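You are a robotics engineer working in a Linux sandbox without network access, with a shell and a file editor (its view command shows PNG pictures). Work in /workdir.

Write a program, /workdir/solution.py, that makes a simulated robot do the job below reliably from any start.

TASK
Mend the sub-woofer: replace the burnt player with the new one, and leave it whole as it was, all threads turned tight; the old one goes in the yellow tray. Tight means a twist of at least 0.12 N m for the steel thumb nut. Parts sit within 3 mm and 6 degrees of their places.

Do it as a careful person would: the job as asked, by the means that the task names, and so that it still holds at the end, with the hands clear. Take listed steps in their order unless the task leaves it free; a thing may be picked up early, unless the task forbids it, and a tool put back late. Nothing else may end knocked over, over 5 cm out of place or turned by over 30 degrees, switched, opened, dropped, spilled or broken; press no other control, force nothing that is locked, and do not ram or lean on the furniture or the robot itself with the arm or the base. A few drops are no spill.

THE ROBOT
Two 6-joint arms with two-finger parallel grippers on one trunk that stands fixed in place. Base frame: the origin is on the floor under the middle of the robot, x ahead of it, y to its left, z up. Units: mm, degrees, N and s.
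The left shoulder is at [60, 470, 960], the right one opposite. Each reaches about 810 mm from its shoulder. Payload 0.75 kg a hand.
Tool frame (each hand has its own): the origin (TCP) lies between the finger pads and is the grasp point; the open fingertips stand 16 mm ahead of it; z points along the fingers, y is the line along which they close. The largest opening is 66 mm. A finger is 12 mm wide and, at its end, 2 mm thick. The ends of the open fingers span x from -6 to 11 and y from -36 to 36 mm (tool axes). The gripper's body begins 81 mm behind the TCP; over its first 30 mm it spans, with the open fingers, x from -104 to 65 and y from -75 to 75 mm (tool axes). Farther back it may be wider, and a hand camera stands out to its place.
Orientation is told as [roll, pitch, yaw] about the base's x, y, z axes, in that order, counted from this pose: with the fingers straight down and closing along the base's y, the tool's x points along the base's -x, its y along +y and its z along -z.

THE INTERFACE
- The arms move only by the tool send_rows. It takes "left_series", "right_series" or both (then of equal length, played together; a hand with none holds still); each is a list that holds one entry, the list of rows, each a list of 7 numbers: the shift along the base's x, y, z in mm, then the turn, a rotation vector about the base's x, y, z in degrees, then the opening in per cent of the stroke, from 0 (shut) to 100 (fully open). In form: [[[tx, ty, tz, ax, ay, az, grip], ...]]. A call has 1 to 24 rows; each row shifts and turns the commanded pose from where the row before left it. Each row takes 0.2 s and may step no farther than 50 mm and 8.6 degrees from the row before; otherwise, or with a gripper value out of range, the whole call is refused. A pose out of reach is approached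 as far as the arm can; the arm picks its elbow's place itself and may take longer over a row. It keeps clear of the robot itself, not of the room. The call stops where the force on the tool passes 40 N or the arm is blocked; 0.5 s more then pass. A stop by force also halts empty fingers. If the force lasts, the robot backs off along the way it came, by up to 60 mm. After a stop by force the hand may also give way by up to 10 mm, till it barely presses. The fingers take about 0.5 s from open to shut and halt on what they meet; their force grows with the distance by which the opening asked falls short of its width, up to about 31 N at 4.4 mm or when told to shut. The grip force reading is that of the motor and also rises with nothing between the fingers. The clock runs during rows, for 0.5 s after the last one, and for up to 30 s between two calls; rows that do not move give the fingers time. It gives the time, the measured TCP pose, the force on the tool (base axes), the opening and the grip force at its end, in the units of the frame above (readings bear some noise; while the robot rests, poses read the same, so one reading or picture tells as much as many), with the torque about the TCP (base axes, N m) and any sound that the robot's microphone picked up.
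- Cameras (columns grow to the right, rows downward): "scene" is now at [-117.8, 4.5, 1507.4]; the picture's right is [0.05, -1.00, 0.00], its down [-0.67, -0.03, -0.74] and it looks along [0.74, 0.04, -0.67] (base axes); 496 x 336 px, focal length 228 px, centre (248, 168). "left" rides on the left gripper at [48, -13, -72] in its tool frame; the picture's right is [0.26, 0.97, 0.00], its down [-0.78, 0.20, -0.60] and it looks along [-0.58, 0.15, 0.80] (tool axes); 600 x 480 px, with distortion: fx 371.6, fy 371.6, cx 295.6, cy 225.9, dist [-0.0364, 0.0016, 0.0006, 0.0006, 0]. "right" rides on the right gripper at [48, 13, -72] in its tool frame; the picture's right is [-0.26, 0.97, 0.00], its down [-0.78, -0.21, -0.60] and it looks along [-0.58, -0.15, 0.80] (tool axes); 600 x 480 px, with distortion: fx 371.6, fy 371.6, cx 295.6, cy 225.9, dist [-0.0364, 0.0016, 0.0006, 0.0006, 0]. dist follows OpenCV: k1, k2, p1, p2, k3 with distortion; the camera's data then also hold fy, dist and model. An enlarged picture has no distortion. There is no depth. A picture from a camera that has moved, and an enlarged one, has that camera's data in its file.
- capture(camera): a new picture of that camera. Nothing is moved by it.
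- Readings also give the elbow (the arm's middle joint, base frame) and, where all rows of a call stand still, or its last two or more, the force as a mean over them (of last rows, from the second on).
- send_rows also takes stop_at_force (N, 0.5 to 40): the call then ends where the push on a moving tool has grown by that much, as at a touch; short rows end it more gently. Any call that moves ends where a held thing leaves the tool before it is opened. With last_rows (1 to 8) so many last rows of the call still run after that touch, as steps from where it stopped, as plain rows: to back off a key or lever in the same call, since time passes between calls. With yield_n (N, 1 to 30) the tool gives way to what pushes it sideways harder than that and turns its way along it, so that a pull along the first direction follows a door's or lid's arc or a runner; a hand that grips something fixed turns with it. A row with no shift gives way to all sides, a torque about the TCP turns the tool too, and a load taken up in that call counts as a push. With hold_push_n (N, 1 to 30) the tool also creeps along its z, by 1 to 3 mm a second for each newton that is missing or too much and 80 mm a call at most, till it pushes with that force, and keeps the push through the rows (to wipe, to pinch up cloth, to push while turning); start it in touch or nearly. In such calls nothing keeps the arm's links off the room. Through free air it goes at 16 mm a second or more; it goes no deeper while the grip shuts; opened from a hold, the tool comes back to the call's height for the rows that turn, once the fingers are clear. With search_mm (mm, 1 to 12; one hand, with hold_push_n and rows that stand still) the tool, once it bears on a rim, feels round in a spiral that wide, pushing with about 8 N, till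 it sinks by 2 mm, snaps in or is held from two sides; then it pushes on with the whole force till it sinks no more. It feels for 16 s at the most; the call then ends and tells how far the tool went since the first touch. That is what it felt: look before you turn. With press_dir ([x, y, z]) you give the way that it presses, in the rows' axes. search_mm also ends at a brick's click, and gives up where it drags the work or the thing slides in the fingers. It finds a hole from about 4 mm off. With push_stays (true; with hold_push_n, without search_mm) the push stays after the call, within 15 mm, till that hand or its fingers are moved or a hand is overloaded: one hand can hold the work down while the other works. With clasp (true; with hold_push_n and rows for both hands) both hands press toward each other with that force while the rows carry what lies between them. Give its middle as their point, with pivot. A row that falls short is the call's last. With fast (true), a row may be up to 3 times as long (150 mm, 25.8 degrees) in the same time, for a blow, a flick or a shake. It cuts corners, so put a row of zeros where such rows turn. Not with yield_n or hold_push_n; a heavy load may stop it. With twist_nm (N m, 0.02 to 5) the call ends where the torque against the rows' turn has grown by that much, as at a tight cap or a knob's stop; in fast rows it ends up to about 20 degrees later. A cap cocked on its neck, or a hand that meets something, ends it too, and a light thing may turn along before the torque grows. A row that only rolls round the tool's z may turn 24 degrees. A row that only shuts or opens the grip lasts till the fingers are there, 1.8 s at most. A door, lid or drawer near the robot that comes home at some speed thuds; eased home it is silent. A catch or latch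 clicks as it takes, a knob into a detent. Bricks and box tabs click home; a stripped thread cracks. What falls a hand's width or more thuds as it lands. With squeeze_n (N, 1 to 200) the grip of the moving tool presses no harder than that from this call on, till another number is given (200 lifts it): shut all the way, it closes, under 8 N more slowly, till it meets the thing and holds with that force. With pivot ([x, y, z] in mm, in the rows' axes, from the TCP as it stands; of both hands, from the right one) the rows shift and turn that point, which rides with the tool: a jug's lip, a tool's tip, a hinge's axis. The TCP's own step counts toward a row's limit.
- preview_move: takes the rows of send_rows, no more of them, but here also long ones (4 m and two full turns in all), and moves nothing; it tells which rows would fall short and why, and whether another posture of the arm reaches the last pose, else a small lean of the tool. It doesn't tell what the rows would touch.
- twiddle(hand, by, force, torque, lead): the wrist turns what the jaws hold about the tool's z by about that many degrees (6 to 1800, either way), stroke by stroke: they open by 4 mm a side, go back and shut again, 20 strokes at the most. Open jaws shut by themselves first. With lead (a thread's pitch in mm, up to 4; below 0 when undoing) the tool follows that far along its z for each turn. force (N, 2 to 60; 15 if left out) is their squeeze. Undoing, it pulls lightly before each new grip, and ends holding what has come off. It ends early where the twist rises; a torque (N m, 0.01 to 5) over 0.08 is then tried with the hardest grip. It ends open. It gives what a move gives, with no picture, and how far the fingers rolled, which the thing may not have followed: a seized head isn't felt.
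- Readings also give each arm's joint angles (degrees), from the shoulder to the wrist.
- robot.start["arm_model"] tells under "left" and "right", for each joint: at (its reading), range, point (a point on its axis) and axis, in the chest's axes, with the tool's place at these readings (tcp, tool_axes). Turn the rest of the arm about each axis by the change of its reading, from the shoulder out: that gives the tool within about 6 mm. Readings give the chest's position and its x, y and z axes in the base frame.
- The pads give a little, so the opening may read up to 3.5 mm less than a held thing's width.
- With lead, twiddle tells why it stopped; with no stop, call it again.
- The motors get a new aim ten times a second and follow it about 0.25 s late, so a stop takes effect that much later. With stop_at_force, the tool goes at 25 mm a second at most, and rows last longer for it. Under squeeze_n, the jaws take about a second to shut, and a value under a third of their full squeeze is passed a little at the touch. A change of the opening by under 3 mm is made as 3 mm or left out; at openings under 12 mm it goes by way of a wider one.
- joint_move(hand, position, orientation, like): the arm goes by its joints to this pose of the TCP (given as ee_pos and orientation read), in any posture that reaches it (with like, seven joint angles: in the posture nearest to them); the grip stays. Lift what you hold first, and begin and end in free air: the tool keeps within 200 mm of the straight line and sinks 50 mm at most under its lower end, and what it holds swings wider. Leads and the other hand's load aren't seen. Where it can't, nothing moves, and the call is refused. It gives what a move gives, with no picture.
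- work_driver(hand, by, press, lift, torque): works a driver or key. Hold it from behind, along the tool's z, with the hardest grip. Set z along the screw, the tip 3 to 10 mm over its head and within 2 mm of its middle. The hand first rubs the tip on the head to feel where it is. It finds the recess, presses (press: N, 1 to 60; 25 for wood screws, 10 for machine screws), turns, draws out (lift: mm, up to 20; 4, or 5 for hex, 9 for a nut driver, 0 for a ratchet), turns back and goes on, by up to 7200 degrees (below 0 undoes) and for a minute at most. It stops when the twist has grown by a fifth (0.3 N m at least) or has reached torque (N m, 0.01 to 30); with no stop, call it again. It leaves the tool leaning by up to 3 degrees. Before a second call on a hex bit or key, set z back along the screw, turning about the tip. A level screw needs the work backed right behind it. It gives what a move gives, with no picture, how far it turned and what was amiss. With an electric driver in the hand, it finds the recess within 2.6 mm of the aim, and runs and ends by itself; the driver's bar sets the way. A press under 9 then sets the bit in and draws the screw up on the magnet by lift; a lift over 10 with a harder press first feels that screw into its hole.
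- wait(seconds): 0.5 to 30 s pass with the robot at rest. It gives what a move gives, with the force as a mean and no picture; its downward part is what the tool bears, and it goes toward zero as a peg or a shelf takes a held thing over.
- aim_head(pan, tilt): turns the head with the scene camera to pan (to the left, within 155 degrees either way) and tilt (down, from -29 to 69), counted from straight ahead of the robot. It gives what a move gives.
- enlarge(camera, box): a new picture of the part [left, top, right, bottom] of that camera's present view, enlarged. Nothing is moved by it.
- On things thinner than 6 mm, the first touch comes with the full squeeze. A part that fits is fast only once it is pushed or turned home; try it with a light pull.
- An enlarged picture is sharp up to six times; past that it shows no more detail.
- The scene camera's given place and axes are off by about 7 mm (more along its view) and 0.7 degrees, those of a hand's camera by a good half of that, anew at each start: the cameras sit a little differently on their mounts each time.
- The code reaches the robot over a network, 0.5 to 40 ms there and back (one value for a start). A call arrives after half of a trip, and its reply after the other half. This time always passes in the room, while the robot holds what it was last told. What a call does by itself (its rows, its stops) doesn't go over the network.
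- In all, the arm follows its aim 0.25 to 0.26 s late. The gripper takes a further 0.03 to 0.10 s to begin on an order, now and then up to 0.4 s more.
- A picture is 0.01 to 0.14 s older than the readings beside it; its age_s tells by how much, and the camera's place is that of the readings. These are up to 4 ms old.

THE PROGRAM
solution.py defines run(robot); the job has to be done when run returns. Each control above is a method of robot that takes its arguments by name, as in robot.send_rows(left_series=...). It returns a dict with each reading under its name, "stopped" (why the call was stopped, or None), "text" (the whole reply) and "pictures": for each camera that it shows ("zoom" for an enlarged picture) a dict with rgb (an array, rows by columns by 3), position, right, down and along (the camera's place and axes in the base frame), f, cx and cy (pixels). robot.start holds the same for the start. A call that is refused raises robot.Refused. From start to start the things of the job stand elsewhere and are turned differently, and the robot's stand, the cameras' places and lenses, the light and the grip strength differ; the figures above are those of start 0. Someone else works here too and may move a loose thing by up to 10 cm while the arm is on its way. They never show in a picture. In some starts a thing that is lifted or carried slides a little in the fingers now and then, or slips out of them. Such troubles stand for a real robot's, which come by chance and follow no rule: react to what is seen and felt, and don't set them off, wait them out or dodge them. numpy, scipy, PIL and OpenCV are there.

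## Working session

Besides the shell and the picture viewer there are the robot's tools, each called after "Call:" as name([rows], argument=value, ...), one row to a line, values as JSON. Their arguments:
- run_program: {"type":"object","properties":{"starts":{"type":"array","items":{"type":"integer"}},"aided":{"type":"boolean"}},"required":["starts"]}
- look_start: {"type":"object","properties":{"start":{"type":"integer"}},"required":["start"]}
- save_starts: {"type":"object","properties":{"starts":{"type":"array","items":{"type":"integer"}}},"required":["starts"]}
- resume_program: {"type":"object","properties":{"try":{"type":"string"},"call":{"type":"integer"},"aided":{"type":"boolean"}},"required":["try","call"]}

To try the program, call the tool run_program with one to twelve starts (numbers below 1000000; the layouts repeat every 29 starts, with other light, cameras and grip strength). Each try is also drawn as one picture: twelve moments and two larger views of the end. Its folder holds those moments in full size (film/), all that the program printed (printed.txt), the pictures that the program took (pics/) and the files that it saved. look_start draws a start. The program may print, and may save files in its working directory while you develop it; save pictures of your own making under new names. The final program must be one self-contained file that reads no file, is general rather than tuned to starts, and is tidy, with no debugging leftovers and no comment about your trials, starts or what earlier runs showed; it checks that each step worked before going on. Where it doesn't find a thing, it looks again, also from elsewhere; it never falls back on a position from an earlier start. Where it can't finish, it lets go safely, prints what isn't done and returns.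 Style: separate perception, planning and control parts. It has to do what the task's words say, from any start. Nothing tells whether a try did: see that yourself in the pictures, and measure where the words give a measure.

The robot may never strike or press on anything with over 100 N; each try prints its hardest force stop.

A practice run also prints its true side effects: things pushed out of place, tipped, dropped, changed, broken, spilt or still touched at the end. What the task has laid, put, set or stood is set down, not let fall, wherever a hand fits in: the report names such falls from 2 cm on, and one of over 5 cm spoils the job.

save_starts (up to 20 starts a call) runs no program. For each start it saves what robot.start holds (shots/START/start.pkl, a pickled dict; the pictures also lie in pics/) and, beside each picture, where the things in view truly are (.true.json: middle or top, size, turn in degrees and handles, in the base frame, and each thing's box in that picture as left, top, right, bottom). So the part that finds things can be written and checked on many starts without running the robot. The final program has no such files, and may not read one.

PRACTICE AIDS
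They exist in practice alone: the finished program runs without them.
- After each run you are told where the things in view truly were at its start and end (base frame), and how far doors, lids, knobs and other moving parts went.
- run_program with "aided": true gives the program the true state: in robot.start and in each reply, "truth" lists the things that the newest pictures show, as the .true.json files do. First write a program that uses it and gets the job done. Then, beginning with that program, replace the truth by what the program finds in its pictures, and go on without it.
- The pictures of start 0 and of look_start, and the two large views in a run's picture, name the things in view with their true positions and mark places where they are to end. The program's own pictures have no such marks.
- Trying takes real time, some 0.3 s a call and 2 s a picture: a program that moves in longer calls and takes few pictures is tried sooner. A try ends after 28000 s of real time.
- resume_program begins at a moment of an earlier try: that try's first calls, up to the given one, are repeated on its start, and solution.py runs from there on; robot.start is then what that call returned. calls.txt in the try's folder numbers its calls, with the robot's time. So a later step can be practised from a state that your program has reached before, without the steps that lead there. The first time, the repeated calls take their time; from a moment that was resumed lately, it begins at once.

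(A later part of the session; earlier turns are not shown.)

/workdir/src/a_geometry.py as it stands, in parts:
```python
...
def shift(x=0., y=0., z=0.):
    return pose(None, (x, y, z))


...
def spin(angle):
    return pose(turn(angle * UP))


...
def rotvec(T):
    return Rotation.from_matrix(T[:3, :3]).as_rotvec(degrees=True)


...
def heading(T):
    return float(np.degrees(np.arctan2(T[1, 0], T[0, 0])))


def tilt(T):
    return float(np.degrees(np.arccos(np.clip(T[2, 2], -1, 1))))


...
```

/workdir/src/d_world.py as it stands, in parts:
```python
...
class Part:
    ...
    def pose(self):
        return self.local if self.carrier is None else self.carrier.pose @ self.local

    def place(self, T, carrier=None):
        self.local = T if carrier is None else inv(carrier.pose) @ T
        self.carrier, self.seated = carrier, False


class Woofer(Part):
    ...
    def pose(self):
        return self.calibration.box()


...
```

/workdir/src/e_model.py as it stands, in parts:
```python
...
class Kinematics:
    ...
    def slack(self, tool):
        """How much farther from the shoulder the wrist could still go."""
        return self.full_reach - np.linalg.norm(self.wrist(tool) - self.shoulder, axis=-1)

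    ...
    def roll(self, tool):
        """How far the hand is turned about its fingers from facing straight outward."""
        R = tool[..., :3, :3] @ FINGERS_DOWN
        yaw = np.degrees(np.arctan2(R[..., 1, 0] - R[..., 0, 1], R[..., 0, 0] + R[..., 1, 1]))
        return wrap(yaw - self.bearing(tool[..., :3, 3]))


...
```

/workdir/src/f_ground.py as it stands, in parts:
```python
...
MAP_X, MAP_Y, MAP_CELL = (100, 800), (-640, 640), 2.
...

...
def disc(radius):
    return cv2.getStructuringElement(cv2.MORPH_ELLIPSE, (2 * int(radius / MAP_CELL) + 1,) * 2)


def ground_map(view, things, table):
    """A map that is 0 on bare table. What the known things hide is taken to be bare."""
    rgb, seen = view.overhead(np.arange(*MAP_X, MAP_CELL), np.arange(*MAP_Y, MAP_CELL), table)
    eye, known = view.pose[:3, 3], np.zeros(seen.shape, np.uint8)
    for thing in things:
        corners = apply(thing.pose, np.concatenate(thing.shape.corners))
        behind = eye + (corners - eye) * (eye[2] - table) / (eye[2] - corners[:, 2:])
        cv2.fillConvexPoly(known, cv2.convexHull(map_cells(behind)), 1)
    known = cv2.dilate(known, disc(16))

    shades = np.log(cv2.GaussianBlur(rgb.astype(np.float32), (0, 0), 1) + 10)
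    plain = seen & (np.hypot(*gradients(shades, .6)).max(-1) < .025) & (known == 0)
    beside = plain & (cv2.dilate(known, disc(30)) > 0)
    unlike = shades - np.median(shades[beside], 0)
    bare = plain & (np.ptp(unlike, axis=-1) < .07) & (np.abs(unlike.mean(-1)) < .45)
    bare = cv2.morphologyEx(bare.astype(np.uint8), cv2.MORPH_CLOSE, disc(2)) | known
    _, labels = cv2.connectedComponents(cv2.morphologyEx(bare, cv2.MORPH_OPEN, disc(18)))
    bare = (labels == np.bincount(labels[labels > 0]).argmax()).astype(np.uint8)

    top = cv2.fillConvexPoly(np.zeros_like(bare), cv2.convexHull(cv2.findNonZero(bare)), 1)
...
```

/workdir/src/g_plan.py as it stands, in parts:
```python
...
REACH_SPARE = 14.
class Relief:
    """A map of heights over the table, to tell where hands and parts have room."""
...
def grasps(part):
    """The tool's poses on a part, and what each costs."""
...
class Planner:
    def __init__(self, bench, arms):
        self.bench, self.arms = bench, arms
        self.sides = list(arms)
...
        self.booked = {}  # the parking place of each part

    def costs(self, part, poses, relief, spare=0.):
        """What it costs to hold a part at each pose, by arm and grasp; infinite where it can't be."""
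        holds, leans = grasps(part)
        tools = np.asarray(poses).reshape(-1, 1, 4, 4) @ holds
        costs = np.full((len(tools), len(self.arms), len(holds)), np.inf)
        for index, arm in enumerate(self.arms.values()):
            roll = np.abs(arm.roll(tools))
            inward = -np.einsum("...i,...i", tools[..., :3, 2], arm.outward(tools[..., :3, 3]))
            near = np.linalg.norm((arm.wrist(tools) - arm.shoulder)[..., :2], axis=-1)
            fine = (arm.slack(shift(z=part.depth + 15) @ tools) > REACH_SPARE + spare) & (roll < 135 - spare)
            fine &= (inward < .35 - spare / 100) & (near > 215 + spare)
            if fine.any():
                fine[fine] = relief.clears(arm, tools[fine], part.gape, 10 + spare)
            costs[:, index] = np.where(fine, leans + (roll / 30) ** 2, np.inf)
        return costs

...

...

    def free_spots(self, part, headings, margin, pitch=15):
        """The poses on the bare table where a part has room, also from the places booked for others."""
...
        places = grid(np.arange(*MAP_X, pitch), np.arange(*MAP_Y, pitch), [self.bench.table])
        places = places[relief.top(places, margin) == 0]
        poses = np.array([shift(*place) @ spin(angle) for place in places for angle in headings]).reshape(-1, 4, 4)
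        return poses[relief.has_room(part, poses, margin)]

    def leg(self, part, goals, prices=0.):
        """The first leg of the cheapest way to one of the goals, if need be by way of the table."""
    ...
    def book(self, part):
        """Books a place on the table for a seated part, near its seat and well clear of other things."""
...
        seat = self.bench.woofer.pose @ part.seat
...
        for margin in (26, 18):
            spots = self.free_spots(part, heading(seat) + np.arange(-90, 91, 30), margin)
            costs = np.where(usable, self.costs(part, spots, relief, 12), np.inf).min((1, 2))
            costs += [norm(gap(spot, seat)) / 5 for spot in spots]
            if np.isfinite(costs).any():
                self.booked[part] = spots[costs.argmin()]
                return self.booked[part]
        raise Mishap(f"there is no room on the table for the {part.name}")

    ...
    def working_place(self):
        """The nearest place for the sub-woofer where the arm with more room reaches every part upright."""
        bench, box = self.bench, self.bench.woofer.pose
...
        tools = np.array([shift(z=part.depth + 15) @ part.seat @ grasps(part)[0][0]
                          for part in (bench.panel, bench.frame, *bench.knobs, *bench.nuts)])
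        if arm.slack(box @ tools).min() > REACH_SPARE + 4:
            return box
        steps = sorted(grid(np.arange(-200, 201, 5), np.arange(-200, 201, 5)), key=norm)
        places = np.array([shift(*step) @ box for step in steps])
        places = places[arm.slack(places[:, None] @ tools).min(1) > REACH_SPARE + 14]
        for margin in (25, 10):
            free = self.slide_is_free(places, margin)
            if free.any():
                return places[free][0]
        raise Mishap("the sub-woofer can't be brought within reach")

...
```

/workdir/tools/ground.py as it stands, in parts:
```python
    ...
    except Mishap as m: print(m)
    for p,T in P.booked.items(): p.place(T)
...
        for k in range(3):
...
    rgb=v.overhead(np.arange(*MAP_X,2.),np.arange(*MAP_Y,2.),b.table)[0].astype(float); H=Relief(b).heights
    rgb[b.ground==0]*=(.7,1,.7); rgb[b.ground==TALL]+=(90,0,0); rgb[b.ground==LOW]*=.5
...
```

View /workdir/view/a.jpg

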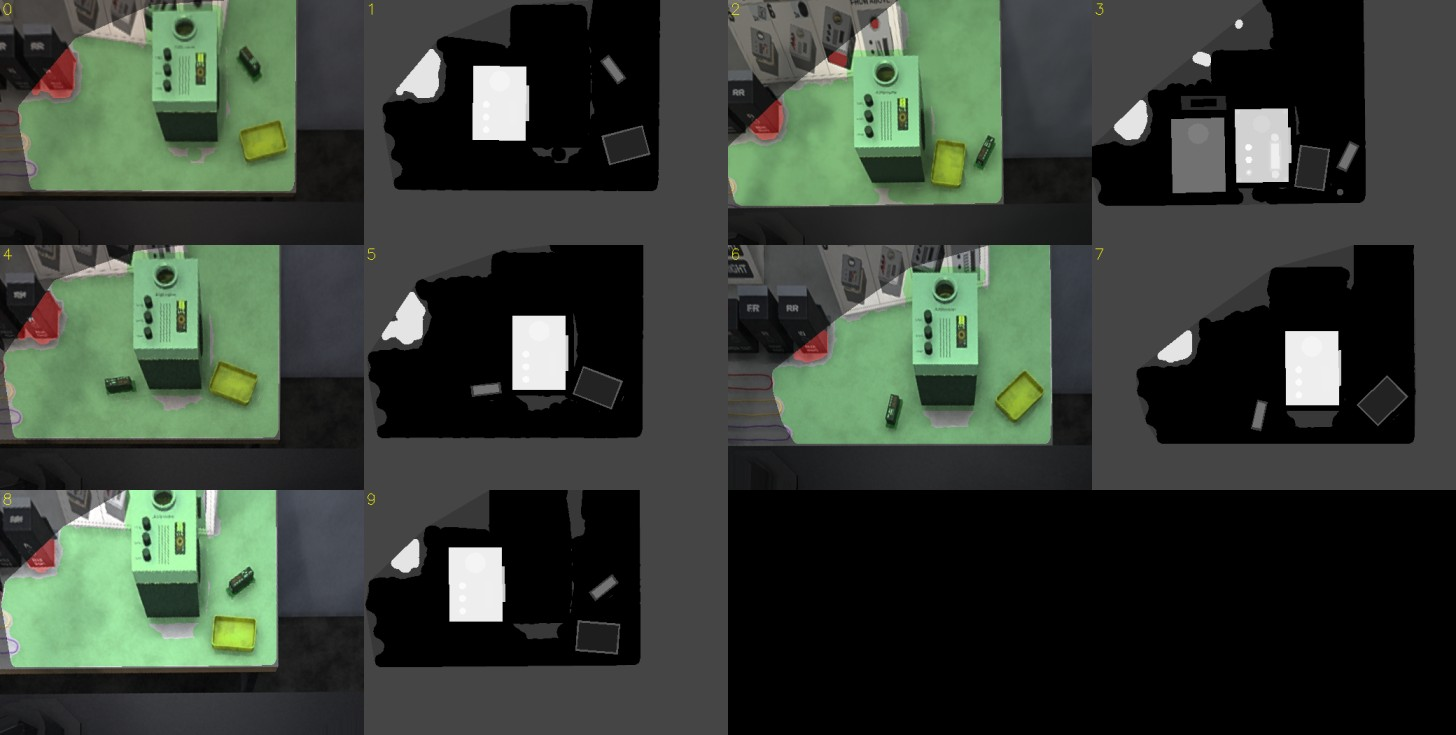

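```bash
cd /workdir
python3 - <<'E'
s=open('/workdir/src/f_ground.py').read()
a=s.index("    top = cv2.fillConvexPoly(np.zeros_like(bare)")
s=s[:a]+'''    top = cv2.fillConvexPoly(np.zeros_like(bare), cv2.convexHull(cv2.findNonZero(bare)), 1)
    soft = np.abs(shades - cv2.GaussianBlur(shades, (0, 0), 2)).max(-1) < .04
    shadows = top & cv2.dilate(known, disc(60)) & soft & seen
    bare = cv2.morphologyEx(cv2.morphologyEx(bare | shadows, cv2.MORPH_CLOSE, disc(2)), cv2.MORPH_OPEN, disc(18))
    standing = cv2.morphologyEx(np.maximum.accumulate(bare, axis=0) - bare, cv2.MORPH_OPEN, disc(16))
    return np.select([bare > 0, standing > 0], [0, TALL], LOW).astype(np.float32)


'''
s=s.replace("FLAT, OFF_TABLE, TALL = 8., 12., 130.  # heights given to what is not bare table","LOW, TALL = 12., 130.  # heights given to what is beside the bare table, and to what stands on it")
open('/workdir/src/f_ground.py','w').write(s)
s=open('/workdir/src/g_plan.py').read()
s=s.replace('''        relief = Relief(self.bench, part, [(other.shape, T) for other, T in self.booked.items() if other is not part])
''','''        relief = self.booked_relief(part)
''')
s=s.replace('''    def free_spots(''','''    def booked_relief(self, part):
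        return Relief(self.bench, part, [(other.shape, T) for other, T in self.booked.items() if other is not part])

    def free_spots(''')
s=s.replace('''        relief = Relief(self.bench, part)
        seat = ''','''        relief = self.booked_relief(part)
        seat = ''')
s=s.replace("(30, 20, 12)","(26, 18)").replace("np.arange(-90, 91, 30) if part.period else [heading(seat)], margin","np.arange(-90, 91, 30), margin").replace("near > 230","near > 215")
s=s.replace('''        usable = np.array([arm.slack(seat @ grasps(part)[0]) > REACH_SPARE for arm in self.arms.values()])
''','''        tools = shift(z=part.depth + 15) @ seat @ grasps(part)[0]
        usable = np.array([(arm.slack(tools) > REACH_SPARE) & (abs(arm.roll(tools)) < 125) & (side == self.worker)
                           for side, arm in self.arms.items()])
''')
s=s.replace('''        spots = self.free_spots(bench.frame, (0, 90), 30)
        arm = max(self.arms.values(), key=lambda arm: np.sum(arm.slack(spots @ grasps(bench.frame)[0][0]) > 30))
''','''        if self.worker is None:
            spots = self.free_spots(bench.frame, (0, 90), 30) @ grasps(bench.frame)[0][0]
            self.worker = max(self.arms, key=lambda side: np.sum(self.arms[side].slack(spots) > 30))
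        arm = self.arms[self.worker]
''').replace('''        self.booked = {}''','''        self.worker = None  # the arm that takes the sub-woofer apart
        self.booked = {}''')
open('/workdir/src/g_plan.py','w').write(s)
s=open('/workdir/tools/ground.py').read()
s=s.replace("OFF_TABLE","LOW").replace("p.place(T)\n","""p.place(T)
    for n,x in zip(b.nuts,(-75,15)): n.place(b.woofer.pose@shift(x,-2,110),b.woofer)
    for p,G in ((b.old,[b.tray.pose@shift(z=4)@spin(a) for a in (0,20,-20,180,160,200)]),(b.new,[b.woofer.pose@b.new.seat])):
        for k in range(3):
            try: t=time.time(); g=P.leg(p,G)
            except Mishap as m: print(m); break
            print('  ',p.name,g.side,'stance',rotvec(g.stance).round(),'lean',round(180-tilt(g.grasp)),g.target[:2,3].round(),round(heading(g.target)),round(time.time()-t,1)); p.place(g.target)
            if g.last: break
""")
open('/workdir/tools/ground.py','w').write(s)
E
python3 tools/ground.py
```

```text
0 0.57 [-60.  45.] left 20 0.2
there is no room on the table for the clamp frame
   burnt player left stance [0. 0. 0.] lean 30 [ 384. -109.] -55 0.0
   new player right stance [0. 0. 0.] lean 30 [325. -15.] -160 0.2
   new player left stance [0. 0. 0.] lean 20 [409.  99.] 0 0.0
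7 0.65 [0. 0.] left 0 0.1
there is no room on the table for the clamp frame
   burnt player left stance [0. 0. 0.] lean 40 [319.  10.] 12 0.0
   new player left stance [0. 0. 0.] lean 20 [353. 115.] 1 0.0
11 0.6 [-45.   5.] left 10 0.4
  book 1.9
   burnt player left stance [0. 0. 0.] lean 50 [500. -90.] -20 0.1
   burnt player right stance [0. 0. 0.] lean 10 [391. -28.] 49 0.0
   new player left stance [0. 0. 0.] lean 10 [416. 105.] 0 0.0
the sub-woofer can't be brought within reach
no way was found to move the burnt player
no way was found to move the new player
14 0.58 [-65.  45.] left 20 0.2
there is no room on the table for the clamp frame
   burnt player left stance [0. 0. 0.] lean 10 [378. -29.] -75 0.0
   new player left stance [0. 0. 0.] lean 30 [445. 151.] 0 0.0
```

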